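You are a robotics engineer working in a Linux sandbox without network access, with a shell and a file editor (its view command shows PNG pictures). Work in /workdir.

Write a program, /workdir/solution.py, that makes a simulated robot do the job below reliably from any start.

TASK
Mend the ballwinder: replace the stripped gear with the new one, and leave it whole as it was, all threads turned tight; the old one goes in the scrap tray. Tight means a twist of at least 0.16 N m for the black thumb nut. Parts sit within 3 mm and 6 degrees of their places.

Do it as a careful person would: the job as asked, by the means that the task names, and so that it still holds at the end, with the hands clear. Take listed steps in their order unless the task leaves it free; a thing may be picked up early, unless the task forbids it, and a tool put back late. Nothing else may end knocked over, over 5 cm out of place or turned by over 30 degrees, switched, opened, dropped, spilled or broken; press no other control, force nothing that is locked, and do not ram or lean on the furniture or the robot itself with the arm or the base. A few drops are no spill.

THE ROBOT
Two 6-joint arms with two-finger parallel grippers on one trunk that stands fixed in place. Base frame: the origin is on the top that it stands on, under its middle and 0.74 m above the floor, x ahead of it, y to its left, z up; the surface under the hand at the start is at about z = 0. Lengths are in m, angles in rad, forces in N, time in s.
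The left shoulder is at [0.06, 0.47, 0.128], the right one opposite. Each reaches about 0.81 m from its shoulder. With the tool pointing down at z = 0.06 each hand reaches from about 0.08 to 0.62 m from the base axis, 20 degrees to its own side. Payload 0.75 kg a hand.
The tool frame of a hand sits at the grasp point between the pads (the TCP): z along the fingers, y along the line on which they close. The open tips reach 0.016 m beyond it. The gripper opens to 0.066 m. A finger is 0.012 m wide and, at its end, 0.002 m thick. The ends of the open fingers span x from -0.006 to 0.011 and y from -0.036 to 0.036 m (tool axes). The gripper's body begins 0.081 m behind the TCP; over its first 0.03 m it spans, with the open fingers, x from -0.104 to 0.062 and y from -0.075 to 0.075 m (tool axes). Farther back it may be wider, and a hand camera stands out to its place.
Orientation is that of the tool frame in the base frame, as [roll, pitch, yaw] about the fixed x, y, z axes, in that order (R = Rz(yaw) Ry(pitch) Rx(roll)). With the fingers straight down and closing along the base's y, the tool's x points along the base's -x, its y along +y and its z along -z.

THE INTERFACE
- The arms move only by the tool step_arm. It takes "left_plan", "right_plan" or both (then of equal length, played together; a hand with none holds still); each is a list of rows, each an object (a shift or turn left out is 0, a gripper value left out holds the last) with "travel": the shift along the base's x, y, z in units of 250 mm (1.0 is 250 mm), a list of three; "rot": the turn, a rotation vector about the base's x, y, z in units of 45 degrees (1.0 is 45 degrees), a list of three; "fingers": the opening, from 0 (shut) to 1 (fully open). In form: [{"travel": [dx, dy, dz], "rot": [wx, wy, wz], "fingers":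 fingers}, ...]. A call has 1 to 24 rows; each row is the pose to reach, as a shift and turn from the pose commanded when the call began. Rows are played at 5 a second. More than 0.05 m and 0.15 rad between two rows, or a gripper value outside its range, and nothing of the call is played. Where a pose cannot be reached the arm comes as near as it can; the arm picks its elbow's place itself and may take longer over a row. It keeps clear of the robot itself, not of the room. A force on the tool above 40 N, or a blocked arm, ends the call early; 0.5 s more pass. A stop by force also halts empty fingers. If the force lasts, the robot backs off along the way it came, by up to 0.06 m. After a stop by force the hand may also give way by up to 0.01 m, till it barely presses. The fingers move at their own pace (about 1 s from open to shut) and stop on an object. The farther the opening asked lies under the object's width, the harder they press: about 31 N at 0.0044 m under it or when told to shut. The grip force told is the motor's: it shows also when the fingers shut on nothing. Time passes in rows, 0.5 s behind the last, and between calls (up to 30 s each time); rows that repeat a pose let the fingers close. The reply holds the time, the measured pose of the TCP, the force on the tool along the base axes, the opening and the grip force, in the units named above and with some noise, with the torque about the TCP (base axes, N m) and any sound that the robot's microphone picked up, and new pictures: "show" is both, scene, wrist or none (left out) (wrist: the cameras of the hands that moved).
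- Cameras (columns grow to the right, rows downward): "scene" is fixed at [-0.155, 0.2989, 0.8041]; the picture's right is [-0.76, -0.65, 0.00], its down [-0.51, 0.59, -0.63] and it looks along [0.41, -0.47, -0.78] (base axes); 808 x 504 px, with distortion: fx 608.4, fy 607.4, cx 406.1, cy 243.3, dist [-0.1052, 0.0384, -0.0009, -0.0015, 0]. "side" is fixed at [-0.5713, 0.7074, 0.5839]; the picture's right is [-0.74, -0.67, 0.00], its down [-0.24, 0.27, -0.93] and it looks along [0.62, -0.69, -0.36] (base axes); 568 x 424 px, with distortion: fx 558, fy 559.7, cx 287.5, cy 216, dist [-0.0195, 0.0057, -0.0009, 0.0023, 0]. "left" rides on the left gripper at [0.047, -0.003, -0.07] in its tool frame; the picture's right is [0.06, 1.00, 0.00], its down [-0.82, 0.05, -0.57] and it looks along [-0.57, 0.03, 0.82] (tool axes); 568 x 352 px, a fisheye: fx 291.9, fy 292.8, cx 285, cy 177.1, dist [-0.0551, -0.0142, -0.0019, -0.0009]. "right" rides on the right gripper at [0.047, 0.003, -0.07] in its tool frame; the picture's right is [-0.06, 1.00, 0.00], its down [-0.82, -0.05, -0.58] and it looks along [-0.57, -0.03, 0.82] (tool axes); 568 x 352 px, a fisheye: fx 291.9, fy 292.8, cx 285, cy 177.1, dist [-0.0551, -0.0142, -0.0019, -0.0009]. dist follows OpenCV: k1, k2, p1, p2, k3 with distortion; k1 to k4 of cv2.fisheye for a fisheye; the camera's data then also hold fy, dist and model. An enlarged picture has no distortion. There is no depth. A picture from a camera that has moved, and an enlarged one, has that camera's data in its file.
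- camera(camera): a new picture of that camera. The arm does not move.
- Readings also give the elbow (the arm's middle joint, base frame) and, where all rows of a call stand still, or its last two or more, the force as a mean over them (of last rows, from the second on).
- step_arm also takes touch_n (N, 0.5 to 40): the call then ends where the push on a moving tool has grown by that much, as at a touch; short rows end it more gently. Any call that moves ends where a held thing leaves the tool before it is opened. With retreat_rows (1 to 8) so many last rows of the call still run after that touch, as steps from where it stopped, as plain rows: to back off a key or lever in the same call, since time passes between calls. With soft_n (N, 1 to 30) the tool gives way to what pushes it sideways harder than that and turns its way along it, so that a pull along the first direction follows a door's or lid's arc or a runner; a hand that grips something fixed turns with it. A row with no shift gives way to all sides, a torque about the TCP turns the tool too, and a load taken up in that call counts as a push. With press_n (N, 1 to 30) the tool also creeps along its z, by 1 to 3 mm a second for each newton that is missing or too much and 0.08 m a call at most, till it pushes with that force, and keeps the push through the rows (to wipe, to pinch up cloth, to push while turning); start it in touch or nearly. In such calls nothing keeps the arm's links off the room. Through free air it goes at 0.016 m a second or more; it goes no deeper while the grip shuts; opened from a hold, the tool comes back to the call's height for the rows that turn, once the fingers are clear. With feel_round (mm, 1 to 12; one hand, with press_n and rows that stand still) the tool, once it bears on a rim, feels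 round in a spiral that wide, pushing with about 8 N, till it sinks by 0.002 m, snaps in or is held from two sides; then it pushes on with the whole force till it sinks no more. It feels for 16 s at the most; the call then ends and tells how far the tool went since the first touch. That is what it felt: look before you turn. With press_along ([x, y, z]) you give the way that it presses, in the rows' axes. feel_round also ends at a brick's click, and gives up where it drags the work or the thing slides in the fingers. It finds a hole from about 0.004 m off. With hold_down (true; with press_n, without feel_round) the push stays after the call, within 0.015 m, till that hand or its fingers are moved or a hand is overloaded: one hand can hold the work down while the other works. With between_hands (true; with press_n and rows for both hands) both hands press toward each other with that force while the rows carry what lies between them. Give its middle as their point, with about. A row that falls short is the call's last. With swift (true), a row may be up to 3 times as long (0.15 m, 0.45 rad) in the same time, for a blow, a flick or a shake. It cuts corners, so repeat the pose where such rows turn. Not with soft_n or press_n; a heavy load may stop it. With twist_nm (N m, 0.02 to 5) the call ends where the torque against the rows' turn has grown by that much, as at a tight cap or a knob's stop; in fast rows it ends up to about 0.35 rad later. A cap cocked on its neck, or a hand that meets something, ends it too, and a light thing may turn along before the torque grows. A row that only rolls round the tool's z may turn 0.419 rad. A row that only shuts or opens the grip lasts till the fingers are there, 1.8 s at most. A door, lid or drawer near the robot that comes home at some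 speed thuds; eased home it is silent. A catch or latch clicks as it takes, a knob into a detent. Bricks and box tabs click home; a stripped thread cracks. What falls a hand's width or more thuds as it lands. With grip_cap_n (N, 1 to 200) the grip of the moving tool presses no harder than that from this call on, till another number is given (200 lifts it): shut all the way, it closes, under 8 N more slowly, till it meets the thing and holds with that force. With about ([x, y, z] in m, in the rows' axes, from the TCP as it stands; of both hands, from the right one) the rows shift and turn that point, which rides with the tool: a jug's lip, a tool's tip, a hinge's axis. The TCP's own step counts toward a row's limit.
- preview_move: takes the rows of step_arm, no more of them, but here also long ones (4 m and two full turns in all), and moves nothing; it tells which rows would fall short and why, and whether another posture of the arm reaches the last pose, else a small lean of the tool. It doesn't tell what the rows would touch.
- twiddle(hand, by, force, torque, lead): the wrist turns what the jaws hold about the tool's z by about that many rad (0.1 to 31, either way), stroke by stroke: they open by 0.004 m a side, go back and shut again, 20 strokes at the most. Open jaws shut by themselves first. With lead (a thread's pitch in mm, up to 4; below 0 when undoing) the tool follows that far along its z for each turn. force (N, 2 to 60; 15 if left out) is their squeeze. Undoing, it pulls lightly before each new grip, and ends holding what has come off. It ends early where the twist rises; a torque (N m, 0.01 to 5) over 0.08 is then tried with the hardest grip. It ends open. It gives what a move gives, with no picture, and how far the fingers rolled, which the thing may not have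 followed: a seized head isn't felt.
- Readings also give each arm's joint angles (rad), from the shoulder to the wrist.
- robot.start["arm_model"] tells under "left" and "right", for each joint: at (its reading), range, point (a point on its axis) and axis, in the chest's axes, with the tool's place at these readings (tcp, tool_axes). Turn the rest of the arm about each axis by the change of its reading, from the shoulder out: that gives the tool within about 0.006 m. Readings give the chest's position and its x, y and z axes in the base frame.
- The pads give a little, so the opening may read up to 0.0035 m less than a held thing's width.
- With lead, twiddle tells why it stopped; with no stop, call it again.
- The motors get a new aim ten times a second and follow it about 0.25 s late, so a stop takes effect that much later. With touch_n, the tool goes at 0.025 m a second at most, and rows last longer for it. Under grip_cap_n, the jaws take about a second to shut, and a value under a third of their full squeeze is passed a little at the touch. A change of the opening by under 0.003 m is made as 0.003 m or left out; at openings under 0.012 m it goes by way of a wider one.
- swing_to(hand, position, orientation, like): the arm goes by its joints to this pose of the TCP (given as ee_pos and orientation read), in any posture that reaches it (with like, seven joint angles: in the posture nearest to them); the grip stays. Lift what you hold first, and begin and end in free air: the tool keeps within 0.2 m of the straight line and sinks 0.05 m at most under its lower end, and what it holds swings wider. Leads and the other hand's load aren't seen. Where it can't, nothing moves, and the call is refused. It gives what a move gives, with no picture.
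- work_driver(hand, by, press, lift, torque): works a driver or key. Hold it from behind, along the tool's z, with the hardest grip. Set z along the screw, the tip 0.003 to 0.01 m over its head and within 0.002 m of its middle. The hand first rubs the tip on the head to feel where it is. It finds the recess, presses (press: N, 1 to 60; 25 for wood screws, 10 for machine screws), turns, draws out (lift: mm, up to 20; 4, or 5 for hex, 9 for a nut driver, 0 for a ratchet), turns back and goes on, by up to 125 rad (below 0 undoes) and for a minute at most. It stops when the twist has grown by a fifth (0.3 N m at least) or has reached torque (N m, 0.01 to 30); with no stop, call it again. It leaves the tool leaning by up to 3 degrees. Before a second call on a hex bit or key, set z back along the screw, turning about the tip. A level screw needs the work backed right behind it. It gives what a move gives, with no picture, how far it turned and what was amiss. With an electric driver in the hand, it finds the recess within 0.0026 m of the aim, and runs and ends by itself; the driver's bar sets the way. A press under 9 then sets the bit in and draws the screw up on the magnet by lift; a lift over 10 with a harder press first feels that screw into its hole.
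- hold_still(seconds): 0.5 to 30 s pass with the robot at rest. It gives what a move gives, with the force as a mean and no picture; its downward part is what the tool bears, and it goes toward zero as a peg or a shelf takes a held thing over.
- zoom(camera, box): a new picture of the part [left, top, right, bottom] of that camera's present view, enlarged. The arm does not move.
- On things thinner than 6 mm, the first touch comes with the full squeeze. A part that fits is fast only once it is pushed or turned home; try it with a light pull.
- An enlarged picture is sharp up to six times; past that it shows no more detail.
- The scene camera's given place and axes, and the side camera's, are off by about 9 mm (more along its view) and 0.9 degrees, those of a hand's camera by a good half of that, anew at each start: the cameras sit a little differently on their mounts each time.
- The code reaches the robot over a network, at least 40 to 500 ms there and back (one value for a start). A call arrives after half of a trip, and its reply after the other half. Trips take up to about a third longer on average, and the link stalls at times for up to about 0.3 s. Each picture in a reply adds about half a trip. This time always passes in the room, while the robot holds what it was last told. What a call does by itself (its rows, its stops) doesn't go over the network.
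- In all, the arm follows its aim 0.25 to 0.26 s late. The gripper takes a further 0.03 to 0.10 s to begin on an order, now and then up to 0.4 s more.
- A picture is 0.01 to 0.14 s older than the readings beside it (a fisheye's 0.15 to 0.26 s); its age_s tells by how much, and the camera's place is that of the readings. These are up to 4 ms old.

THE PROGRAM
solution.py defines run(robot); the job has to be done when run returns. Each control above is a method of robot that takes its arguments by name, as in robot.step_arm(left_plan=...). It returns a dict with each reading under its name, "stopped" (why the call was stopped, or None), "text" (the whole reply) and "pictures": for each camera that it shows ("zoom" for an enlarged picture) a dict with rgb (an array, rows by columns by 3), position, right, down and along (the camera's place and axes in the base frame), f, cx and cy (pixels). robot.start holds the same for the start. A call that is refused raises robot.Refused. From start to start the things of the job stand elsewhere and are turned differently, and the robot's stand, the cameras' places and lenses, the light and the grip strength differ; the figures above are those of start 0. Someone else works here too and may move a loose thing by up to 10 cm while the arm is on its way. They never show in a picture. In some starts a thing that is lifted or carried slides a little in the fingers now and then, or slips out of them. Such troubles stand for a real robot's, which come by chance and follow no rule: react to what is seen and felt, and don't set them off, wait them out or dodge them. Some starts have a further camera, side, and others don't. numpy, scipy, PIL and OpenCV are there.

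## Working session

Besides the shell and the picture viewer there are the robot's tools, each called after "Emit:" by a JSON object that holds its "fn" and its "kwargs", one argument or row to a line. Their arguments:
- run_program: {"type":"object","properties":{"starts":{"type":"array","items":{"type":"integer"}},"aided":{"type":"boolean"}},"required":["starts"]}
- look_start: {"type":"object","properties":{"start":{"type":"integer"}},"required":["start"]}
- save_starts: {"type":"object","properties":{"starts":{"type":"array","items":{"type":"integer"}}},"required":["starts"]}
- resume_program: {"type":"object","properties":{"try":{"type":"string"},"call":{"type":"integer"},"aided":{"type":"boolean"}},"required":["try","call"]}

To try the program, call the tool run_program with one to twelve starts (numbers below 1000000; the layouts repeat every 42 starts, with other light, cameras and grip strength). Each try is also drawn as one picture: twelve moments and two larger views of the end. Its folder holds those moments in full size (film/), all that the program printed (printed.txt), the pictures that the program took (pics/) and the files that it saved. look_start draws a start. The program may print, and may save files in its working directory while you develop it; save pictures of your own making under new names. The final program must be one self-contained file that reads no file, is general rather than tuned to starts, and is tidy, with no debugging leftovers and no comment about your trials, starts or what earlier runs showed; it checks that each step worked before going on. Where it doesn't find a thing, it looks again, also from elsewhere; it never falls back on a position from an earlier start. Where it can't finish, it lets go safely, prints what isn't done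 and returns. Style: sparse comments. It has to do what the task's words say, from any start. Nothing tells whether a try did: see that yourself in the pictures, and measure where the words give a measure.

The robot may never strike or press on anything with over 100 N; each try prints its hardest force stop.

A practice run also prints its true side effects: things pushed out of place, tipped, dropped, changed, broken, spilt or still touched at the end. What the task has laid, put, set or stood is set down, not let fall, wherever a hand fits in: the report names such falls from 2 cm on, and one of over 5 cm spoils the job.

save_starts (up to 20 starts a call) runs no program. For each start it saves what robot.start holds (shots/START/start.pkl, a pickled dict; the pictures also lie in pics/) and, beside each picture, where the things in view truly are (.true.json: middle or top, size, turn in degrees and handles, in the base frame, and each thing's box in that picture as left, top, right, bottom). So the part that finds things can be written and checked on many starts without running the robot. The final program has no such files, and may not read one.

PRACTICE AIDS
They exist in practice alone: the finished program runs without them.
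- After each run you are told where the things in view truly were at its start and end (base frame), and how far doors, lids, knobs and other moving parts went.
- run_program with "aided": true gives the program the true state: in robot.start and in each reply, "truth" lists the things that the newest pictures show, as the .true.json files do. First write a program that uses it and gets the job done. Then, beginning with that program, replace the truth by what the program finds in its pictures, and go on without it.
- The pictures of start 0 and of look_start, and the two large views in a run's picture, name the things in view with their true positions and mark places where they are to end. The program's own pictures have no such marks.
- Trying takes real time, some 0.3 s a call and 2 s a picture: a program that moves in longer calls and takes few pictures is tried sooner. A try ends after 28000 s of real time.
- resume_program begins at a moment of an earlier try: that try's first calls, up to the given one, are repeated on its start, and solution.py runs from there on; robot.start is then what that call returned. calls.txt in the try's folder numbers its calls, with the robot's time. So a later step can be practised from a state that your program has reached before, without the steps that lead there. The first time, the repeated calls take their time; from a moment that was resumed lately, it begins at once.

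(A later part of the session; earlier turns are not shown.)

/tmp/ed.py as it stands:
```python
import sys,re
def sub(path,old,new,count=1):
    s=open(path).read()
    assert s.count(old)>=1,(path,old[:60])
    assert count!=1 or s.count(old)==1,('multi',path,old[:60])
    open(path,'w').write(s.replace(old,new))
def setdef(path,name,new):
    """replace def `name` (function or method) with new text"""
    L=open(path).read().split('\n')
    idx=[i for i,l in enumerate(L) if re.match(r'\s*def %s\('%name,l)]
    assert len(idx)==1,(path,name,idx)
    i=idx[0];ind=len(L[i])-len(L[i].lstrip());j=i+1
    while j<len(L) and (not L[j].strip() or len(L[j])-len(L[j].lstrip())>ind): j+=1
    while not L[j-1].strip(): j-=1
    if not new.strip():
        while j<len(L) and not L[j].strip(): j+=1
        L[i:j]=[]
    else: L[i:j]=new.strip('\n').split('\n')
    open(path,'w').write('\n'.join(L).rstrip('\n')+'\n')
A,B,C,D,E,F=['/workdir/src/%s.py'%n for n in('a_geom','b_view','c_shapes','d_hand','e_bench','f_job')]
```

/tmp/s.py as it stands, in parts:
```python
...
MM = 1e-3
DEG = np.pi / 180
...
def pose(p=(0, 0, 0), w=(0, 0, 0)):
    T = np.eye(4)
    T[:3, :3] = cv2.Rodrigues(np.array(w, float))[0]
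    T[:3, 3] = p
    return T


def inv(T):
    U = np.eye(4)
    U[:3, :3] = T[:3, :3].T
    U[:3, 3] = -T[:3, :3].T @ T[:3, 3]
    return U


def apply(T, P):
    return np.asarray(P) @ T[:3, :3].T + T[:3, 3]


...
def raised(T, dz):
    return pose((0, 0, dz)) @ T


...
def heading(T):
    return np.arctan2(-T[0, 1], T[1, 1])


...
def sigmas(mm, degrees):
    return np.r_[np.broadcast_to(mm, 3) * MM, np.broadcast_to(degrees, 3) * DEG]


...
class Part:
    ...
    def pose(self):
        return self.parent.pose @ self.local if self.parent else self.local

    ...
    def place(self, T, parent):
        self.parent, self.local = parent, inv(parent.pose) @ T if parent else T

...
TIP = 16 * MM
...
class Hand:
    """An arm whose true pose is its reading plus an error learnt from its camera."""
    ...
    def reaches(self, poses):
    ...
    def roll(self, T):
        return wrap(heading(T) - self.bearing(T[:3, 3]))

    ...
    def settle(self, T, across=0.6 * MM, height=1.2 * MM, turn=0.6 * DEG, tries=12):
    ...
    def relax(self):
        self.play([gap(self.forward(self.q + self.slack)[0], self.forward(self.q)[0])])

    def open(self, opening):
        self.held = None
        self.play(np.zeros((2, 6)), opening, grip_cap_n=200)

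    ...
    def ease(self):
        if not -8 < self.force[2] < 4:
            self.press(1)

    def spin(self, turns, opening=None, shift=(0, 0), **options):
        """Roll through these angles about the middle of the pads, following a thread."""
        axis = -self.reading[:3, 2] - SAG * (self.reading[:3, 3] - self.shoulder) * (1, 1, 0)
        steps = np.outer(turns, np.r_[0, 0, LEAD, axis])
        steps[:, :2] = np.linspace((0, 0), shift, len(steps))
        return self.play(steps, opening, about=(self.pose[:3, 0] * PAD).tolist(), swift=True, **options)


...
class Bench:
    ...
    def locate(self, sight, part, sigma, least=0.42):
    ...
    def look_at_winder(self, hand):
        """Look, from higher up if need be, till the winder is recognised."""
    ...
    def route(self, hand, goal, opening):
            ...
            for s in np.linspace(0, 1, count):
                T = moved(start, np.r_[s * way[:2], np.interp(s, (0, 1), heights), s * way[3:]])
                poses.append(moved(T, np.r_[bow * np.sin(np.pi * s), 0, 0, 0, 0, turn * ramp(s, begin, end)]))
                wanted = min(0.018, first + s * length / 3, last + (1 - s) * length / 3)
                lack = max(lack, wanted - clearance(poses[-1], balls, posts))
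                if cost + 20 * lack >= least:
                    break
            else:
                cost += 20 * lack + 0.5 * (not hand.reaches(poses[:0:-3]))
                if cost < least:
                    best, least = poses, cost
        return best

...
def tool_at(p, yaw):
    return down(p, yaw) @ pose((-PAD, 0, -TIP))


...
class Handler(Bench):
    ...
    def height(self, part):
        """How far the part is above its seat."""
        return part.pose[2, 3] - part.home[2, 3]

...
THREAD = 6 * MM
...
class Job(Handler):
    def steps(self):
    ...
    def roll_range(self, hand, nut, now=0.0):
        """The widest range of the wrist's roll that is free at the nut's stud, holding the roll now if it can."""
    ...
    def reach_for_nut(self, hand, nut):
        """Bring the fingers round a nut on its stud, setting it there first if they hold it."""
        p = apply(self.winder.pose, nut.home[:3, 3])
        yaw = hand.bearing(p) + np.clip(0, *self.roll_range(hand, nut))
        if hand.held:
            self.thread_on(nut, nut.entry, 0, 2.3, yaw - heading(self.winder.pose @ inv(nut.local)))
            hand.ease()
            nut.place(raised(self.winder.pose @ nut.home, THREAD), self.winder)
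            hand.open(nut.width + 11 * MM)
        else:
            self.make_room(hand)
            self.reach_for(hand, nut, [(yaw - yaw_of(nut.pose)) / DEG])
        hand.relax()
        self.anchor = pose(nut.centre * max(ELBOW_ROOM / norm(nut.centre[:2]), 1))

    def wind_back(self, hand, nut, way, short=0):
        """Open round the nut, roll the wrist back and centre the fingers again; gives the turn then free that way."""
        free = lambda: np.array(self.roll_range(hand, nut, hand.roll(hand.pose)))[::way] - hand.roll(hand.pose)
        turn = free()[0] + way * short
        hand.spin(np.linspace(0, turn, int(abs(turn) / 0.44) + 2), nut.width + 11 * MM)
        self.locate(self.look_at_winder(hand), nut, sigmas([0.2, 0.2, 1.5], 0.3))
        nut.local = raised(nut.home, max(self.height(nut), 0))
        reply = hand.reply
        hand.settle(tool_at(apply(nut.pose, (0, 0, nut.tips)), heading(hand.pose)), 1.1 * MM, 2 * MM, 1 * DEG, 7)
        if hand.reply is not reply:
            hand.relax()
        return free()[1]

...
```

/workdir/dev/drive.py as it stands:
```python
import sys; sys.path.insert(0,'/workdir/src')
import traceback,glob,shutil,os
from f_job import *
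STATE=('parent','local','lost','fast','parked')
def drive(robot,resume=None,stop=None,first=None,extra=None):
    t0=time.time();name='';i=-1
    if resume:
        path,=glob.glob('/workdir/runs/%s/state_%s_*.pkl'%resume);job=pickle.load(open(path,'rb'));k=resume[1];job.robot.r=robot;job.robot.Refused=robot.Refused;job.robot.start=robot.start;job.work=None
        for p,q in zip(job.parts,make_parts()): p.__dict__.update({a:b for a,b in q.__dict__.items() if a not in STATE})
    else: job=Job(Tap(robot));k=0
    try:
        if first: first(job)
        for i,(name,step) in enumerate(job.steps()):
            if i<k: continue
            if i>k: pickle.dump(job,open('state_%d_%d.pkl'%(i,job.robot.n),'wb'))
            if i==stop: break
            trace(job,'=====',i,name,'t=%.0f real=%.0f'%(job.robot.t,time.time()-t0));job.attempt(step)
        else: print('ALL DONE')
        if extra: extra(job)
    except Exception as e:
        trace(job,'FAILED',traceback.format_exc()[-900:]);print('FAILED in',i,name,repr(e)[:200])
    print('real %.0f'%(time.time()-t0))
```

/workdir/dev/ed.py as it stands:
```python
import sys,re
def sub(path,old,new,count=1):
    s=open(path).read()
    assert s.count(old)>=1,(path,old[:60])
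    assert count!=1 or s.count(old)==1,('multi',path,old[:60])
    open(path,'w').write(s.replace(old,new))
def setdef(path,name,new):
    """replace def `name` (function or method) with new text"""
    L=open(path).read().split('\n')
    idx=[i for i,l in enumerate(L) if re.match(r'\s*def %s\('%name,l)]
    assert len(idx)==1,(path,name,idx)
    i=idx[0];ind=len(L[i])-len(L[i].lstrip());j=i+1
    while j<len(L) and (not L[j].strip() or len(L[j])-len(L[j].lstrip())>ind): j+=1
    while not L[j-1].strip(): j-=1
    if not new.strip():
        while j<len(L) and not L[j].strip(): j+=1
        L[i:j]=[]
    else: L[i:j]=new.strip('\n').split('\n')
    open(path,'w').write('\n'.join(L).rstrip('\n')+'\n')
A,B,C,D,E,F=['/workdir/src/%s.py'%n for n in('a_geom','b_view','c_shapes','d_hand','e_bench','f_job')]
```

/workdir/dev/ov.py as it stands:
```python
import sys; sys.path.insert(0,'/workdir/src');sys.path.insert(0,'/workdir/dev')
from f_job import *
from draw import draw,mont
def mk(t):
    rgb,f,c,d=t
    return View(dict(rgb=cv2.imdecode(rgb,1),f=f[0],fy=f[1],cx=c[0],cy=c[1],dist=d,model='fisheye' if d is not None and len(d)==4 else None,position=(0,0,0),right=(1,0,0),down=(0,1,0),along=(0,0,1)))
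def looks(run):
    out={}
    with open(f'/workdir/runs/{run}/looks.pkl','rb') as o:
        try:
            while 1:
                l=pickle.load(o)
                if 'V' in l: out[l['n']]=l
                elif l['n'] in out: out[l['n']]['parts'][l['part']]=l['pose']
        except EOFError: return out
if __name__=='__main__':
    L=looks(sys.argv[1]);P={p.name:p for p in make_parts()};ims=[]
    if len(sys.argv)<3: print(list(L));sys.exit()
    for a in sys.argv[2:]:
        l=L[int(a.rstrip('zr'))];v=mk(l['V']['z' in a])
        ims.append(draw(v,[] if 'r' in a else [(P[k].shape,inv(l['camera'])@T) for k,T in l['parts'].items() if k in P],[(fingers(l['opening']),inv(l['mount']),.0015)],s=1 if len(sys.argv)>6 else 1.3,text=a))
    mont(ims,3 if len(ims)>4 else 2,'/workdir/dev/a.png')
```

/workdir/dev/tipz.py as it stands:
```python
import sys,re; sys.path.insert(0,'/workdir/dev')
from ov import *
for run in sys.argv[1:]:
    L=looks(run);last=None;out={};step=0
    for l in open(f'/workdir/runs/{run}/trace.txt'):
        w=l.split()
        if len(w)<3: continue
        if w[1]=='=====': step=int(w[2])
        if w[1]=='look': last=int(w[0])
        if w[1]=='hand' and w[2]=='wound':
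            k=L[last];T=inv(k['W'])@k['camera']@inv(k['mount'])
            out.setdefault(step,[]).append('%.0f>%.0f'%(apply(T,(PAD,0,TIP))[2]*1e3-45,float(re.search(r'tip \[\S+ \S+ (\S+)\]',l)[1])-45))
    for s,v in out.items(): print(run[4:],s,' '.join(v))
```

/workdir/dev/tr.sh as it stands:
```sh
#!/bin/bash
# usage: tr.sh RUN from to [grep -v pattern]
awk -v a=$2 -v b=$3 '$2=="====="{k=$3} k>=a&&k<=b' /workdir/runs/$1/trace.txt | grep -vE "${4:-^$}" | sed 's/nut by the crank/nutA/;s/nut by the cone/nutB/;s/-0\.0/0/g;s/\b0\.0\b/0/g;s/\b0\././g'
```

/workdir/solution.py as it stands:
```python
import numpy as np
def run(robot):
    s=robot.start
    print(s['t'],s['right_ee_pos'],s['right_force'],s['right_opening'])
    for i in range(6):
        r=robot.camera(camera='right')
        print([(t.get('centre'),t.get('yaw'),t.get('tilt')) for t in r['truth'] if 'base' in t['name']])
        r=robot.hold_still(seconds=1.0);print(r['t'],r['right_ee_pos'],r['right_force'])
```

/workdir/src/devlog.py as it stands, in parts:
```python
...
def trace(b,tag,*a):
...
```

```bash
cd /workdir && python3 - <<'EOF'
import sys; sys.path.insert(0,'dev')
from ed import *
setdef(F,'wind_back','''    def keep_up(self, hand, nut):
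        """Lift the open fingertips where they have sunk to the bridge."""
        sunk = nut.home[2, 3] + TIP + 2 * MM - hand.pose[2, 3]
        if sunk > 0:
            hand.settle(raised(hand.pose, sunk + 3 * MM), 3 * MM, 2.5 * MM, 3 * DEG, 4)

    def wind_back(self, hand, nut, way, short=0):
        """Open round the nut, roll the wrist back and centre the fingers again; gives the turn then free that way."""
        free = lambda: np.array(self.roll_range(hand, nut, hand.roll(hand.pose)))[::way] - hand.roll(hand.pose)
        turn = free()[0] + way * short
        hand.ease()
        hand.open(nut.width + 11 * MM)
        self.keep_up(hand, nut)
        hand.spin(np.linspace(0, turn, int(abs(turn) / 0.44) + 2)[1:])
        self.locate(self.look_at_winder(hand), nut, sigmas([0.2, 0.2, 1.5], 0.3))
        nut.local = raised(nut.home, max(self.height(nut), 0))
        reply = hand.reply
        self.keep_up(hand, nut)
        hand.settle(tool_at(apply(nut.pose, (0, 0, nut.tips)), heading(hand.pose)), 1.1 * MM, 2 * MM, 1 * DEG, 7)
        if hand.reply is not reply:
            hand.relax()
        trace(self, "hand", hand, "wound h=%.1f" % (self.height(nut) / MM))  # DEV
        return free()[1]
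''')
sub(E,'cost += 20 * lack + 0.5 * (not hand.reaches(poses[:0:-3]))','cost += 20 * lack + 0.5 * sum(not hand.reaches(some) for some in (poses[:1], poses[:0:-3]))')
EOF
python3 dev/build.py /tmp/s.py; grep -n "slip" -r runs/03[0-8]_*/printed.txt | head; grep -l "slip" runs/*/printed.txt
```

```text
unused globals set()
1768 lines; longest 125
runs/032_start21/printed.txt:3:Setback: the crank slipped out of the fingers.
runs/019_start0/printed.txt
runs/032_start21/printed.txt
```

```bash
cd /workdir && python3 - <<'EOF'
import sys; sys.path.insert(0,'dev')
from ed import *
sub(F,'''            hand.ease()
            nut.place(raised(self.winder.pose @ nut.home, THREAD), self.winder)
            hand.open(nut.width + 11 * MM)
''','''            nut.place(raised(self.winder.pose @ nut.home, THREAD), self.winder)
            hand.held = None
''')
sub(D,'def spin(self, turns, opening=None, shift=(0, 0), **options):','def spin(self, turns, shift=(0, 0), **options):')
sub(D,'return self.play(steps, opening, about=','return self.play(steps, about=')
EOF
cat >> dev/drive.py <<'EOF'

def dropper(plan):
    """plan: {step index: fraction of the first carry}; the fingers let go there, once"""
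    def first(job):
        play=Hand.play;todo=dict(plan)
        def hooked(h,steps,opening=None,**o):
            k=CUR[0]
            if h.held and k in todo and sys._getframe(1).f_code.co_name=='travel':
                n=max(int(todo.pop(k)*len(steps)),1);w=h.opening+.012
                play(h,steps[:n],opening,**o)
                trace(job,'DROP',h.held.name,f(apply(inv(job.winder.pose),h.held.pose[:3,3])/MM))
                return play(h,np.zeros((3,6)),[w,w,0])
            return play(h,steps,opening,**o)
        Hand.play=hooked
    return first
EOF
sed -i "s/^STATE=(/CUR=[0]\nSTATE=(/; s/            if i==stop: break/            if i==stop: break\n            CUR[0]=i/" dev/drive.py
cat > dev/stub_drop.py <<'EOF'
import sys; sys.path.insert(0,'/workdir/dev')
from drive import *
PLANS={0:{1:.5,6:.4,9:.7},8:{2:.3,5:.5,12:.5},2:{3:.5,7:.6,10:.3},22:{4:.6,8:.6,11:.5},
       17:{1:.1,7:.9,10:.9},9:{2:.7,6:.1,11:.9},27:{3:.1,8:.95,9:.3},24:{4:.1,5:.1,12:.9}}
def run(robot): drive(robot,first=dropper(PLANS[int(os.getcwd().split('start')[-1])]))
EOF
python3 dev/build.py /tmp/s.py; cp dev/stub_drop.py solution.py
```

```text
unused globals set()
1767 lines; longest 125
```

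Emit:
{"fn": "run_program", "kwargs": {
  "starts": [0,8,2,22,17,9,27,24],
  "aided": true
}}

```text
start 0: the program ran to its end; ended at 668 s after 616 calls; force stops 0; side effects: none; picture: runs/042_start0/film.png
truly, at the start (base frame, m): large drive gear middle [0.14, 0.097, 0.035], turned -90.0 degrees; spindle pinion middle [0.14, 0.009, 0.035], turned -90.0 degrees; new gear middle [0.114, -0.157, 0.01], turned -24.0 degrees; bridge plate middle [0.14, 0.05, 0.042], turned -90.0 degrees; black thumb nut middle [0.14, 0.15, 0.052], turned -90.0 degrees; black thumb nut middle [0.14, -0.05, 0.052], turned -90.0 degrees; ballwinder crank middle [0.119, 0.097, 0.073], turned -90.0 degrees; winding cone middle [0.14, 0.009, 0.094], turned -90.0 degrees; stripped gear middle [0.14, 0.041, 0.028], turned -90.0 degrees; scrap tray top [0.249, -0.297, 0.004], turned -79.0 degrees; leaflet middle [0.445, 0.062, 0.133], turned -74.0 degrees; ballwinder base middle [0.14, 0.05, 0.029], turned -90.0 degrees; scrap tray middle [0.249, -0.297, 0.013], turned -79.0 degrees
truly, at the end (base frame, m): large drive gear middle [0.14, 0.097, 0.035], turned -91.0 degrees; spindle pinion middle [0.14, 0.009, 0.035], turned -99.0 degrees; new gear middle [0.114, -0.157, 0.01], turned -24.0 degrees; bridge plate middle [0.14, 0.05, 0.042], turned -90.0 degrees; black thumb nut middle [0.14, 0.15, 0.052], turned -90.0 degrees; black thumb nut middle [0.14, -0.05, 0.052], turned -90.0 degrees; ballwinder crank middle [0.12, 0.097, 0.073], turned -91.0 degrees; winding cone middle [0.253, -0.11, 0.045], turned -129.0 degrees; stripped gear middle [0.14, 0.041, 0.028], turned -90.0 degrees; scrap tray top [0.249, -0.297, 0.004], turned -79.0 degrees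; scrap tray middle [0.249, -0.297, 0.013], turned -79.0 degrees; ballwinder base middle [0.14, 0.05, 0.029], turned -90.0 degrees; leaflet middle [0.445, 0.062, 0.133], turned -74.0 degrees
Setback: the cone slipped out of the fingers.
Setback: the cone is nowhere to be seen.
Setback: the cone is nowhere to be seen.
Setback: the cone isn't where it was.
Setback: the right arm was stopped on its way.
Setback: the right arm was stopped on its way.
Setback: the right arm was stopped on its way.
Setback: the right arm was stopped on its way.
FAILED in 1 take off the cone Trouble('too many setbacks')
real 661

start 8: the program ran to its end; ended at 1789 s after 1491 calls; force stops 0; side effects: none; picture: runs/042_start8/film.png
truly, at the start (base frame, m): large drive gear middle [0.11, -0.097, 0.035], turned 90.0 degrees; spindle pinion middle [0.11, -0.009, 0.035], turned 90.0 degrees; new gear middle [0.019, 0.115, 0.01], turned -133.0 degrees; bridge plate middle [0.11, -0.05, 0.042], turned 90.0 degrees; black thumb nut middle [0.11, -0.15, 0.052], turned 90.0 degrees; black thumb nut middle [0.11, 0.05, 0.052], turned 90.0 degrees; ballwinder crank middle [0.131, -0.097, 0.073], turned 90.0 degrees; winding cone middle [0.11, -0.009, 0.094], turned 90.0 degrees; stripped gear middle [0.11, -0.041, 0.028], turned 90.0 degrees; scrap tray top [0.204, 0.273, 0.004], turned -29.0 degrees; scrap tray middle [0.204, 0.273, 0.013], turned -29.0 degrees; ballwinder base middle [0.11, -0.05, 0.029], turned 90.0 degrees
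truly, at the end (base frame, m): large drive gear middle [0.108, -0.092, 0.035], turned 92.0 degrees; spindle pinion middle [0.107, -0.004, 0.035], turned 75.0 degrees; new gear middle [0.107, -0.036, 0.028], turned 124.0 degrees; bridge plate middle [0.107, -0.045, 0.042], turned 91.0 degrees; black thumb nut middle [0.109, -0.145, 0.052], turned 131.0 degrees; black thumb nut middle [0.106, 0.055, 0.052], turned 120.0 degrees; ballwinder crank middle [0.129, -0.091, 0.073], turned 91.0 degrees; winding cone middle [0.107, -0.004, 0.094], turned -38.0 degrees; stripped gear middle [0.205, 0.272, 0.014], turned 82.0 degrees; scrap tray top [0.204, 0.273, 0.004], turned -29.0 degrees; scrap tray middle [0.204, 0.273, 0.013], turned -29.0 degrees; ballwinder base middle [0.108, -0.045, 0.029], turned 91.0 degrees
Setback: the nut by the cone slipped out of the fingers.
Setback: the bridge slipped out of the fingers.
Setback: the cone slipped out of the fingers.
ALL DONE
real 2082

start 2: the program ran to its end; ended at 2209 s after 1461 calls; force stops 0; side effects: none; picture: runs/042_start2/film.png
truly, at the start (base frame, m): large drive gear middle [0.14, 0.097, 0.035], turned -90.0 degrees; spindle pinion middle [0.14, 0.009, 0.035], turned -90.0 degrees; new gear middle [0.046, -0.149, 0.01], turned -136.0 degrees; bridge plate middle [0.14, 0.05, 0.042], turned -90.0 degrees; black thumb nut middle [0.14, 0.15, 0.052], turned -90.0 degrees; black thumb nut middle [0.14, -0.05, 0.052], turned -90.0 degrees; ballwinder crank middle [0.119, 0.097, 0.073], turned -90.0 degrees; winding cone middle [0.14, 0.009, 0.094], turned -90.0 degrees; stripped gear middle [0.14, 0.041, 0.028], turned -90.0 degrees; scrap tray top [0.227, -0.246, 0.004],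 turned -122.0 degrees; leaflet middle [0.405, 0.084, 0.133], turned -79.0 degrees; scrap tray middle [0.227, -0.246, 0.013], turned -122.0 degrees; ballwinder base middle [0.14, 0.05, 0.029], turned -90.0 degrees
truly, at the end (base frame, m): large drive gear middle [0.138, 0.09, 0.035], turned -89.0 degrees; spindle pinion middle [0.137, 0.002, 0.035], turned -85.0 degrees; new gear middle [0.138, 0.035, 0.028], turned -136.0 degrees; bridge plate middle [0.137, 0.043, 0.042], turned -90.0 degrees; black thumb nut middle [0.139, 0.144, 0.052], turned 108.0 degrees; black thumb nut middle [0.136, -0.056, 0.052], turned 18.0 degrees; ballwinder crank middle [0.118, 0.09, 0.073], turned -91.0 degrees; winding cone middle [0.137, 0.002, 0.094], turned 32.0 degrees; stripped gear middle [0.228, -0.246, 0.014], turned -70.0 degrees; scrap tray top [0.227, -0.246, 0.004], turned -122.0 degrees; scrap tray middle [0.227, -0.246, 0.013], turned -122.0 degrees; leaflet middle [0.405, 0.084, 0.133], turned -79.0 degrees; ballwinder base middle [0.138, 0.044, 0.029], turned -91.0 degrees
Setback: the crank slipped out of the fingers.
Setback: the new gear slipped out of the fingers.
Setback: the nut by the cone slipped out of the fingers.
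Setback: the right arm was stopped on its way.
ALL DONE
real 2389

start 22: the program ran to its end; ended at 1303 s after 1301 calls; force stops 1, the hardest at 48 N; side effects: none; picture: runs/042_start22/film.png
truly, at the start (base frame, m): large drive gear middle [0.11, -0.147, 0.035], turned 90.0 degrees; spindle pinion middle [0.11, -0.059, 0.035], turned 90.0 degrees; new gear middle [0.162, 0.06, 0.01], turned 35.0 degrees; bridge plate middle [0.11, -0.1, 0.042], turned 90.0 degrees; black thumb nut middle [0.11, -0.2, 0.052], turned 90.0 degrees; black thumb nut middle [0.11, 0.0, 0.052], turned 90.0 degrees; ballwinder crank middle [0.131, -0.147, 0.073], turned 90.0 degrees; winding cone middle [0.11, -0.059, 0.094], turned 90.0 degrees; stripped gear middle [0.11, -0.091, 0.028], turned 90.0 degrees; scrap tray top [0.209, 0.235, 0.004], turned 73.0 degrees; ballwinder base middle [0.11, -0.1, 0.029], turned 90.0 degrees; scrap tray middle [0.209, 0.235, 0.013], turned 73.0 degrees
truly, at the end (base frame, m): large drive gear middle [0.104, -0.161, 0.035], turned 95.0 degrees; spindle pinion middle [0.098, -0.074, 0.035], turned 97.0 degrees; new gear middle [0.1, -0.105, 0.028], turned 47.0 degrees; bridge plate middle [0.19, -0.14, 0.003], turned 87.0 degrees; black thumb nut middle [0.09, -0.334, 0.008], turned -129.0 degrees; black thumb nut middle [0.0, 0.117, 0.012], turned -1.0 degrees; ballwinder crank middle [0.078, -0.246, 0.026], turned -175.0 degrees; winding cone middle [0.086, 0.117, 0.045], turned -46.0 degrees; stripped gear middle [0.209, 0.233, 0.014], turned 126.0 degrees; scrap tray top [0.209, 0.235, 0.004], turned 73.0 degrees; leaflet middle [-0.193, -0.06, 0.133], turned 94.0 degrees; scrap tray middle [0.209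, 0.235, 0.013], turned 73.0 degrees; ballwinder base middle [0.101, -0.115, 0.029], turned 94.0 degrees
Setback: the fingers missed the nut by the cone.
Setback: the fingers missed the nut by the cone.
Setback: the fingers can't get round the nut by the cone.
Setback: the fingers can't get round the nut by the cone.
Setback: the nut by the crank slipped out of the fingers.
Setback: the bridge slipped out of the fingers.
Setback: the fingers can't get round the nut by the cone.
Setback: the fingers can't get round the nut by the cone.
Setback: the fingers can't get round the nut by the cone.
Setback: the fingers can't get round the nut by the cone.
Setback: the fingers can't get round the nut by the cone.
Setback: the fingers can't get round the nut by the cone.
Setback: the fingers can't get round the nut by the cone.
FAILED in 8 fit the bridge Trouble('too many setbacks')
real 1551

start 17: the program ran to its end; ended at 828 s after 761 calls; force stops 0; side effects: none; picture: runs/042_start17/film.png
truly, at the start (base frame, m): large drive gear middle [0.14, 0.097, 0.035], turned -90.0 degrees; spindle pinion middle [0.14, 0.009, 0.035], turned -90.0 degrees; new gear middle [0.263, -0.09, 0.01], turned -81.0 degrees; bridge plate middle [0.14, 0.05, 0.042], turned -90.0 degrees; black thumb nut middle [0.14, 0.15, 0.052], turned -90.0 degrees; black thumb nut middle [0.14, -0.05, 0.052], turned -90.0 degrees; ballwinder crank middle [0.119, 0.097, 0.073], turned -90.0 degrees; winding cone middle [0.14, 0.009, 0.094], turned -90.0 degrees; stripped gear middle [0.14, 0.041, 0.028], turned -90.0 degrees; scrap tray top [0.119, -0.282, 0.004], turned -81.0 degrees; leaflet middle [0.43, -0.038, 0.133], turned -85.0 degrees; ballwinder base middle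 [0.14, 0.05, 0.029], turned -90.0 degrees; scrap tray middle [0.119, -0.282, 0.013], turned -81.0 degrees
truly, at the end (base frame, m): large drive gear middle [0.14, 0.097, 0.035], turned -90.0 degrees; spindle pinion middle [0.14, 0.009, 0.035], turned -87.0 degrees; new gear middle [0.269, -0.067, 0.01], turned -87.0 degrees; bridge plate middle [0.14, 0.05, 0.042], turned -90.0 degrees; black thumb nut middle [0.14, 0.15, 0.052], turned -90.0 degrees; black thumb nut middle [0.14, -0.05, 0.052], turned -90.0 degrees; ballwinder crank middle [0.12, 0.097, 0.073], turned -90.0 degrees; winding cone middle [0.118, -0.142, 0.019], turned 97.0 degrees; stripped gear middle [0.14, 0.041, 0.028], turned -90.0 degrees; scrap tray top [0.119, -0.282, 0.004], turned -81.0 degrees; scrap tray middle [0.119, -0.282, 0.013], turned -81.0 degrees; ballwinder base middle [0.14, 0.05, 0.029], turned -90.0 degrees; leaflet middle [0.43, -0.038, 0.133], turned -85.0 degrees
Setback: the cone slipped out of the fingers.
Setback: the cone is nowhere to be seen.
Setback: the cone is nowhere to be seen.
Setback: the fingers can't get round the cone.
Setback: the cone isn't where it was.
Setback: the fingers can't get round the cone.
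Setback: the fingers can't get round the cone.
Setback: the cone isn't where it was.
FAILED in 1 take off the cone Trouble('too many setbacks')
real 822

start 9: the program ran to its end; ended at 1505 s after 1455 calls; force stops 10, the hardest at 65 N; side effects: wool nut is still touched; picture: runs/042_start9/film.png
truly, at the start (base frame, m): large drive gear middle [0.16, -0.097, 0.035], turned 90.0 degrees; spindle pinion middle [0.16, -0.009, 0.035], turned 90.0 degrees; new gear middle [0.201, 0.239, 0.01], turned 15.0 degrees; bridge plate middle [0.16, -0.05, 0.042], turned 90.0 degrees; black thumb nut middle [0.16, -0.15, 0.052], turned 90.0 degrees; black thumb nut middle [0.16, 0.05, 0.052], turned 90.0 degrees; ballwinder crank middle [0.181, -0.097, 0.073], turned 90.0 degrees; winding cone middle [0.16, -0.009, 0.094], turned 90.0 degrees; stripped gear middle [0.16, -0.041, 0.028], turned 90.0 degrees; ballwinder base middle [0.16, -0.05, 0.029], turned 90.0 degrees; scrap tray middle [0.02, 0.28, 0.013], turned 96.0 degrees
truly, at the end (base frame, m): large drive gear middle [0.157, -0.09, 0.035], turned 92.0 degrees; spindle pinion middle [0.155, -0.002, 0.035], turned 96.0 degrees; new gear middle [0.156, -0.035, 0.028], turned -8.0 degrees; bridge plate middle [0.156, -0.042, 0.042], turned 92.0 degrees; black thumb nut middle [0.159, -0.143, 0.052], turned 96.0 degrees; black thumb nut middle [0.153, 0.057, 0.052], turned 136.0 degrees; ballwinder crank middle [0.104, -0.149, 0.019], turned -143.0 degrees; winding cone middle [0.13, 0.144, 0.045], turned -33.0 degrees; stripped gear middle [0.018, 0.275, 0.014], turned 56.0 degrees; ballwinder base middle [0.156, -0.043, 0.029], turned 92.0 degrees; leaflet middle [-0.188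, -0.093, 0.133], turned 86.0 degrees; scrap tray middle [0.02, 0.28, 0.013], turned 96.0 degrees
Setback: the nut by the cone slipped out of the fingers.
Setback: the stripped gear slipped out of the fingers.
Setback: the crank slipped out of the fingers.
Setback: the crank isn't where it was.
Setback: the crank isn't where it was.
Setback: the fingers can't get round the crank.
Setback: the crank isn't where it was.
Setback: the fingers can't get round the crank.
Setback: the fingers can't get round the crank.
Setback: the fingers can't get round the crank.
FAILED in 11 fit the crank Trouble('too many setbacks')
real 1777

start 27: the program ran to its end; ended at 552 s after 522 calls; force stops 0; side effects: none; picture: runs/042_start27/film.png
truly, at the start (base frame, m): large drive gear middle [0.14, 0.097, 0.035], turned -90.0 degrees; spindle pinion middle [0.14, 0.009, 0.035], turned -90.0 degrees; new gear middle [0.062, -0.14, 0.01], turned -104.0 degrees; bridge plate middle [0.14, 0.05, 0.042], turned -90.0 degrees; black thumb nut middle [0.14, 0.15, 0.052], turned -90.0 degrees; black thumb nut middle [0.14, -0.05, 0.052], turned -90.0 degrees; ballwinder crank middle [0.119, 0.097, 0.073], turned -90.0 degrees; winding cone middle [0.14, 0.009, 0.094], turned -90.0 degrees; stripped gear middle [0.14, 0.041, 0.028], turned -90.0 degrees; scrap tray top [0.177, -0.177, 0.004], turned -68.0 degrees; leaflet middle [0.411, 0.177, 0.133], turned -77.0 degrees; scrap tray middle [0.177, -0.177, 0.013], turned -68.0 degrees; ballwinder base middle [0.14, 0.05, 0.029], turned -90.0 degrees
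truly, at the end (base frame, m): large drive gear middle [0.14, 0.093, 0.035], turned -89.0 degrees; spindle pinion middle [0.138, 0.005, 0.035], turned -75.0 degrees; new gear middle [0.062, -0.14, 0.01], turned -104.0 degrees; bridge plate middle [0.139, 0.046, 0.042], turned -91.0 degrees; black thumb nut middle [0.14, 0.146, 0.052], turned -91.0 degrees; black thumb nut middle [0.251, -0.094, 0.008], turned 92.0 degrees; ballwinder crank middle [0.049, 0.092, 0.009], turned -124.0 degrees; winding cone middle [0.258, -0.015, 0.045], turned 21.0 degrees; stripped gear middle [0.139, 0.037, 0.028], turned -91.0 degrees; scrap tray top [0.177, -0.177, 0.004], turned -68.0 degrees; ballwinder base middle [0.139, 0.046, 0.029], turned -91.0 degrees; scrap tray middle [0.177, -0.177, 0.013], turned -68.0 degrees; leaflet middle [0.411, 0.177, 0.133], turned -77.0 degrees
Setback: the nut by the cone came off its stud.
Setback: the crank slipped out of the fingers.
Setback: the fingers can't get round the crank.
Setback: the fingers can't get round the crank.
Setback: the fingers can't get round the crank.
Setback: the fingers can't get round the crank.
Setback: the fingers can't get round the crank.
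Setback: the fingers can't get round the crank.
Setback: the fingers can't get round the crank.
FAILED in 3 take off the crank Trouble('too many setbacks')
real 635

start 24: the program ran to its end; ended at 1342 s after 1182 calls; force stops 0; side effects: none; picture: runs/042_start24/film.png
truly, at the start (base frame, m): large drive gear middle [0.16, -0.097, 0.035], turned 90.0 degrees; spindle pinion middle [0.16, -0.009, 0.035], turned 90.0 degrees; new gear middle [0.122, 0.123, 0.01], turned 164.0 degrees; bridge plate middle [0.16, -0.05, 0.042], turned 90.0 degrees; black thumb nut middle [0.16, -0.15, 0.052], turned 90.0 degrees; black thumb nut middle [0.16, 0.05, 0.052], turned 90.0 degrees; ballwinder crank middle [0.181, -0.097, 0.073], turned 90.0 degrees; winding cone middle [0.16, -0.009, 0.094], turned 90.0 degrees; stripped gear middle [0.16, -0.041, 0.028], turned 90.0 degrees; scrap tray top [0.201, 0.248, 0.004], turned 90.0 degrees; ballwinder base middle [0.16, -0.05, 0.029], turned 90.0 degrees; scrap tray middle [0.201, 0.248, 0.013], turned 90.0 degrees
truly, at the end (base frame, m): large drive gear middle [0.156, -0.098, 0.035], turned 87.0 degrees; spindle pinion middle [0.157, -0.01, 0.035], turned 105.0 degrees; new gear middle [0.157, -0.042, 0.028], turned 156.0 degrees; bridge plate middle [0.157, -0.05, 0.042], turned 90.0 degrees; black thumb nut middle [0.165, -0.397, 0.008], turned 110.0 degrees; black thumb nut middle [0.31, 0.028, 0.008], turned -107.0 degrees; ballwinder crank middle [0.124, -0.179, 0.026], turned -178.0 degrees; winding cone middle [0.272, 0.108, 0.045], turned -21.0 degrees; stripped gear middle [0.205, 0.248, 0.014], turned 141.0 degrees; scrap tray top [0.201, 0.248, 0.004], turned 90.0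 degrees; scrap tray middle [0.201, 0.248, 0.013], turned 90.0 degrees; ballwinder base middle [0.156, -0.051, 0.029], turned 90.0 degrees
Setback: the nut by the crank slipped out of the fingers.
Setback: the nut by the crank is nowhere to be seen.
Setback: the bridge slipped out of the fingers.
Setback: the fingers can't get round the nut by the crank.
Setback: the fingers can't get round the nut by the crank.
Setback: the fingers can't get round the nut by the crank.
Setback: the fingers can't get round the nut by the crank.
Setback: the fingers can't get round the nut by the crank.
Setback: the fingers can't get round the nut by the crank.
Setback: the fingers can't get round the nut by the crank.
Setback: the fingers can't get round the nut by the crank.
FAILED in 9 tighten the nut by the crank Trouble('too many setbacks')
real 1374
```

```bash
cd /workdir && dev/tr.sh 042_start22 2 2 'sink|look l \[' | grep -B22 -A16 -m1 SETBACK | cut -c1-140; echo; dev/tr.sh 042_start27 2 2 'sink|look r \[' | grep -B14 -m1 SETBACK | cut -c1-140; python3 dev/tipz.py 042_start22 042_start8 042_start2
```

```text
179 hand shut r tip [100.5 .1 51.9] ax [.2 .4] roll -2.8 F [0 6.6 2.9] Tz 02 op 23.0
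180 drift [-.3 4.2 .6] crept [-6.0 -.2]
185 look r [.1 .1 .1 0 0 0] [-.2 -.2 .1] .82
185 locate nutB [-.1 .1 .5 -.1 -.1 0] .77 .89 True true-est [-.1 1.2 .1] tilt 0
188 hand wound h=2.6 r tip [100.6 -1.1 51.5] ax [0 0] roll -2.8 F [.1 1.5 -.1] Tz .03 op 33.6
189 hand shut r tip [100.6 0 51.3] ax [-.1 0] roll -2.8 F [-.6 .5 .9] Tz 02 op 23.9
190 drift [.1 6.1 .6] crept [-6.4 -.5]
195 look r [.1 .1 -.1 0 0 0] [-.1 -.1 0] .82
195 locate nutB [-.1 .1 .3 -.1 0 0] .68 .89 True true-est [-.1 1.2 -.2] tilt 0
199 hand wound h=2.9 r tip [99.6 1.0 50.8] ax [.2 .3] roll -2.8 F [-.1 6.2 -.6] Tz .00 op 33.6
200 hand shut r tip [98.2 -.5 49.6] ax [.4 .1] roll -2.8 F [.5 1.7 -.7] Tz .03 op 23.2
201 drift [-4.5 7.3 4.6] crept [-6.5 -.6]
214 look r [1.4 .9 -.2 0 -.1 -.4] [-1.0 .4 .6] .82
214 locate nutB [-.4 .3 1.2 -.1 -.2 0] .63 .95 True true-est [-.2 .1 -.5] tilt 0
216 !! step_arm right hand out of reach, approached as far as the arm can: row 3 (row 3: the arm would meet the robot's body; short by .011 
217 !! step_arm right hand out of reach, approached as far as the arm can: row 1 (row 1: the arm would meet the robot's body; short by .004 
218 !! step_arm right hand out of reach, approached as far as the arm can: row 1 (row 1: the arm would meet the robot's body; short by .005 
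219 !! step_arm right hand out of reach, approached as far as the arm can: row 1 (row 1: the arm would meet the robot's body; short by .006 
220 !! step_arm right hand out of reach, approached as far as the arm can: row 1 (row 1: the arm would meet the robot's body; short by .004 
221 !! step_arm right hand out of reach, approached as far as the arm can: row 1 (row 1: the arm would meet the robot's body; short by .005 
222 hand wound h=4.2 r tip [99.1 -26.3 48.7] ax [1.2 .2] roll -2.8 F [17.6 7.4 1.8] Tz 05 op 32.0
223 hand shut r tip [99.5 -10.1 48.4] ax [.3 -.1] roll -2.9 F [11.0 -1.5 -1.5] Tz 02 op 0
223 SETBACK the fingers missed the nutB
225 route right [210.0 -380.0 260.0] roll .2 lack 0 z [164.4 260.0]
228 route right [100.2 -63.9 125.0] roll 0 lack 0 z [262.6 125.0]
233 look r [0 -.1 .5 -.3 0 -.1] [-6.6 -2.0 3.2] .56 .58
233 spot nutB [-.3 .2 .1 -.5 .9 -94.4] tilt 1 .81 .98 true-est [-.8 .2 -.5] tilt 0
233 spot nutB [1.4 6.9 9.6 66.3 61.4 -88.5] tilt 79 .92 .63 true-est [-.4 .3 -4.1] tilt 0
233 spot nutB [-1.7 7.8 8.0 52.1 66.1 -65.9] tilt 78 .93 .51 true-est [-1.4 .2 -2.7] tilt 0
233 locate nutB [-.1 0 1.4 0 .1 0] .96 .89 True true-est [-.6 .2 -.7] tilt 0
233 route right [106.5 -31.2 116.7] roll .5 lack 0 z [126.1 116.7]
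238 look r [-.2 .1 -.3 -.1 0 0] [.1 -.2 0] .84
238 spot nutB [.5 -.6 6.8 7.3 25.5 -92.9] tilt 24 .63 .64 true-est [2.7 1.8 -6.9] tilt 0
238 spot nutB [-8.5 38.4 -33.9 74.2 68.5 -78.8] tilt 90 .75 .50 true-est [-32.5 -7.1 40.6] tilt 0
238 spot nutB [3.6 -7.1 23.6 -107.4 -115.8 -11.7] tilt 157 .64 .48 true-est [4.1 2.2 -10.2] tilt 0
238 locate nutB [0 -.1 1.2 0 0 0] .95 .91 True true-est [-.5 .4 -.5] tilt 0
238 route right [95.8 -2.3 120.0] roll -.6 lack 0 z [137.8 137.8]
243 look r [.5 -.3 .6 .1 0 0] [-.2 .5 0] .76
243 locate nutB [-.2 0 .1 .1 -.1 0] .91 .93 True true-est [-.5 .2 -.6] tilt 0

211 drift [-3.2 .8 .8] crept [-1.9 -1.3]
217 locate nutB [-.1 0 .6 0 0 0] .78 .97 True true-est [0 -.2 -.7] tilt 0
220 hand wound h=6.4 r tip [99.8 2.2 55.0] ax [.1 .5] roll -2.1 F [.9 .2 -.2] Tz .01 op 34.0
221 hand shut r tip [100.5 1.0 54.9] ax [0 .2] roll -2.1 F [.2 .7 .3] Tz 02 op 23.2
222 drift [-4.2 1.6 .4] crept [-2.0 -1.3]
228 locate nutB [0 .1 .3 -.1 0 0] .73 .97 True true-est [.2 -.3 -1] tilt 0
232 hand wound h=6.7 r tip [99.9 -.2 54.3] ax [-.1 -.2] roll -2.1 F [-.2 3.9 -.5] Tz .05 op 33.6
233 hand shut r tip [99.8 -.6 54.3] ax [-.2 -.2] roll -2.1 F [.5 5.1 .2] Tz .02 op 24.1
234 drift [-3.3 1.2 5.4] crept [-2.1 -1.3]
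235 hand up r tip [99.4 .8 59.4] ax [.2 .1] roll 2.2 F [-.4 1.2 10.8] Tz .00 op 24.1
236 hand up r tip [100.1 .5 58.3] ax [.1 0] roll 2.2 F [-.2 -3.9 -1.8] Tz .01 op 24.1
237 hand up r tip [100.1 .6 60.6] ax [0 -.2] roll 2.2 F [-1.2 -4.1 -2.9] Tz .05 op 24.1
238 hand up r tip [100.6 .4 62.4] ax [-.1 -.5] roll 2.2 F [-.7 -1.9 -3.4] Tz 01 op 24.1
239 hand up r tip [101.0 .3 63.7] ax [-.1 -.8] roll 2.2 F [-.2 -1.0 -4.2] Tz .02 op 24.1
240 SETBACK the nutB came off its stud
start22 2 0>4 6>4 1>4 6>6 6>7 7>6 2>6 3>4 6>9 9>7 8>9 8>8 8>9 1>11 9>11 7>8 5>9 1>12 14>10 10>11
start22 4 2>3 2>5 5>4 4>6 6>6 5>7 8>8 8>9 8>9 9>9 8>11 12>10
start8 2 5>5 5>5 6>4 2>9 13>6 9>4 9>6 8>8 12>8 10>11 16>9 11>8 11>9
start8 4 2>6 6>6 7>6 7>5 6>7 7>7 6>9 8>10 8>9 9>10 11>10 10>11
start8 9 11>11 11>10 12>9 9>9 8>8 9>7 6>6 8>7 8>6 5>6
start8 10 9>9 5>10 7>10 12>6 8>8 7>8 9>8 6>6 4>4 2>3 2>3 3>5 5>5
start2 2 3>4 4>3 3>5 7>6 9>6 10>7 8>8 8>9 13>9 11>10 11>12
start2 4 1>5 6>4 5>5 4>5 5>6 7>6 8>9 8>8 10>10 11>11 9>12
start2 9 17>11 12>10 12>7 6>9 9>9 10>7 7>6 5>6 6>5 4>4 5>5
start2 10 10>10 13>12 13>12 15>10 14>10 12>9 11>9 13>7 7>5 4>6 7>5 4>3
```

```bash
cd /workdir && python3 - <<'EOF'
import sys; sys.path.insert(0,'/workdir/dev')
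from ov import *
L=looks('042_start22')
for n,k in L.items():
    T=inv(k['W'])@k['camera']@inv(k['mount'])
    if 170<n<235: print(n,f(apply(T,(PAD,0,TIP))*1e3),f(k['reading'][:3,3]*1e3),k['q'].round(3),f(k['W'][:2,3]*1e3))
EOF
dev/tr.sh 042_start22 2 2 'sink|look r \[|locate|spot' | awk '$1>243' | cut -c1-150 | head -60; python3 dev/ov.py 042_start22 195 214
```

```text
175 [100.0 -3.3 51.0] [107.3 -4.8 66.8] [1.441 0.473 1.445 0.072 1.247 2.762] [109.7 -101.6]
185 [101.1 -4.1 51.7] [107.5 -4.0 67.4] [1.443 0.473 1.441 0.067 1.248 2.769] [109.5 -101.9]
195 [100.8 -4.4 47.5] [107.8 -4.5 63.2] [1.443 0.476 1.452 0.065 1.234 2.774] [109.4 -102.0]
214 [95.1 -38.5 48.1] [138.1 -9.8 63.8] [1.387 0.471 1.457 0.041 1.232 2.778] [108.4 -101.6]
233 [35.0 0.5 110.1] [93.3 -67.5 125.2] [ 1.465e+00  1.950e-01  1.667e+00  5.100e-02  1.282e+00 -1.000e-03] [101.8 -103.6]
261 hand round r tip [99.9 .4 54.0] ax [.1 0] roll -.6 F [.2 8.0 -.1] Tz .00 op 43.5
270 hand wound h=3.4 r tip [100.9 -.1 53.7] ax [-.2 .1] roll -2.5 F [.1 .1 -.2] Tz 03 op 34.5
271 hand shut r tip [100.5 .2 53.7] ax [-.3 -.1] roll -2.5 F [.1 4.8 1.8] Tz .00 op 23.7
272 drift [1.2 1.6 .1] crept [-20.7 1.4]
281 hand wound h=4.0 r tip [100.1 -.6 52.1] ax [.3 .1] roll -2.5 F [.3 4.2 -.2] Tz 03 op 33.8
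282 hand shut r tip [99.2 -.7 52.0] ax [.3 -.2] roll -2.5 F [.6 5.2 3.1] Tz 02 op 23.7
283 drift [-.6 4.4 1.4] crept [-20.8 1.3]
291 hand wound h=4.5 r tip [100.8 -.1 54.1] ax [.1 .3] roll -2.5 F [.7 5.4 .5] Tz .02 op 33.6
292 hand shut r tip [100.1 -.3 54.3] ax [.1 .1] roll -2.5 F [.4 3.8 2.1] Tz .04 op 24.2
293 drift [.4 4.5 .4] crept [-20.8 1.3]
301 hand wound h=4.7 r tip [100.8 .3 52.7] ax [.2 -.2] roll -2.5 F [-.1 5.8 -.5] Tz .01 op 34.0
302 hand shut r tip [100.7 .3 51.6] ax [.1 -.1] roll -2.5 F [.5 5.0 .2] Tz .02 op 23.7
303 drift [.1 2.5 1.7] crept [-20.8 1.3]
312 hand wound h=5.0 r tip [98.2 1.1 53.8] ax [0 -.1] roll -2.5 F [1.1 .5 -.8] Tz .01 op 34.0
313 hand shut r tip [99.0 -.8 53.9] ax [.1 .1] roll -2.5 F [1.4 3.8 -.1] Tz 05 op 23.9
314 drift [2.3 5.0 2.3] crept [-20.7 1.2]
325 hand wound h=5.3 r tip [98.7 -.3 55.7] ax [.3 -.1] roll -2.5 F [.5 -.2 -1.0] Tz 03 op 33.6
326 hand shut r tip [98.5 -.7 55.7] ax [.3 -.2] roll -2.5 F [-.3 2.0 1.0] Tz .03 op 24.2
327 drift [2.9 4.9 .8] crept [-20.4 -.2]
336 hand wound h=5.7 r tip [100.8 .2 55.6] ax [0 .2] roll -2.5 F [.6 5.9 .1] Tz .03 op 33.6
337 hand shut r tip [99.2 -.6 55.3] ax [.1 -.1] roll -2.5 F [-.3 .1 1.0] Tz .03 op 23.9
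338 drift [.5 5.4 2.5] crept [-20.3 -2.7]
352 hand wound h=5.9 r tip [98.8 -.4 53.2] ax [-.1 -.2] roll -2.5 F [1.6 7.0 -.4] Tz .05 op 33.8
353 hand shut r tip [97.3 -1.3 53.4] ax [0 -.6] roll -2.5 F [0 .2 -.2] Tz .00 op 24.2
354 drift [1.4 7.9 3.3] crept [-20.3 -2.8]
370 hand wound h=6.2 r tip [100.0 .2 54.0] ax [-.2 -.2] roll -2.5 F [.8 3.6 -.9] Tz .04 op 34.5
371 hand shut r tip [99.8 -.1 54.2] ax [-.3 -.1] roll -2.5 F [0 5.2 -.4] Tz 01 op 24.2
372 drift [2.8 4.9 3.1] crept [-20.1 -3.5]
384 hand wound h=6.3 r tip [100.7 -.3 57.0] ax [-.2 .5] roll -2.5 F [-.1 5.0 -.2] Tz .00 op 33.6
385 hand shut r tip [99.9 -.1 57.5] ax [-.2 .2] roll -2.5 F [.5 1.4 0] Tz .05 op 24.2
386 drift [.5 4.4 .7] crept [-20.1 -4.2]
394 hand wound h=6.6 r tip [98.7 .6 55.1] ax [0 -.1] roll -2.5 F [-1.4 1.6 -1.1] Tz 01 op 34.0
395 hand shut r tip [98.9 -.8 54.6] ax [.1 .1] roll -2.5 F [.9 1.5 .3] Tz 03 op 23.7
396 drift [2.2 3.1 6.3] crept [-20.2 -4.5]
408 hand wound h=6.6 r tip [101.2 .3 56.3] ax [.4 .1] roll -2.5 F [1.3 4.1 .6] Tz .01 op 33.8
409 hand shut r tip [101.2 .3 56.3] ax [.4 .1] roll -2.5 F [.4 .9 1.1] Tz 03 op 5.3
409 SETBACK the fingers missed the nutB
411 route right [210.0 -380.0 260.0] roll .2 lack 0 z [109.6 260.0]
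414 route right [120.5 -66.5 125.0] roll .6 lack 0 z [264.8 125.0]
419 route right [75.2 -94.4 87.8] roll 0 lack 0 z [123.3 87.8]
424 route right [73.0 -67.1 120.0] roll -1.7 lack 0 z [90.2 120.0]
429 route right [72.2 -68.1 90.0] roll -1.8 lack 0 z [116.0 90.0]
444 hand round r tip [53.2 25.9 37.3] ax [23.7 10.9] roll -1.8 F [-5.0 -8.8 36.8] Tz -.15 op 42.6
444 SETBACK the fingers can't get round the nutB
449 route right [210.0 -380.0 260.0] roll .2 lack 0 z [75.8 260.0]
452 route right [71.6 -68.3 120.0] roll -1.8 lack 0 z [259.4 120.0]
457 route right [72.6 -68.2 90.6] roll -1.7 lack 0 z [115.6 90.6]
471 !! step_arm stopped in row 2 (right hand): the force on the tool passed its limit at 48 N (the readings are from after the stop)
471 hand round r tip [51.3 21.5 39.0] ax [25.8 11.3] roll -1.8 F [0 .1 .7] Tz 07 op 42.8
471 SETBACK the fingers can't get round the nutB
473 route right [210.0 -380.0 260.0] roll .2 lack 0 z [97.9 260.0]
476 route right [72.5 -68.5 120.0] roll -1.7 lack 0 z [262.9 120.0]
481 route right [73.2 -68.3 90.0] roll -1.8 lack 0 z [117.5 90.0]
496 hand round r tip [51.3 27.3 27.5] ax [23.8 10.3] roll -1.7 F [-3.1 -5.9 21.9] Tz 09 op 42.3
497 hand shut r tip [48.6 27.4 24.6] ax [23.9 9.5] roll -1.7 F [-2.4 -7.7 21.3] Tz 02 op 22.5
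497 hand up r tip [48.6 27.4 24.6] ax [23.9 9.5] roll -1.7 F [-2.4 -7.7 21.3] Tz 02 op 22.5
501 place nutB [208.0 -16.0] 90 30
501 route right [207.3 -18.5 60.8] roll .1 lack 0 z [104.0 104.0]
```

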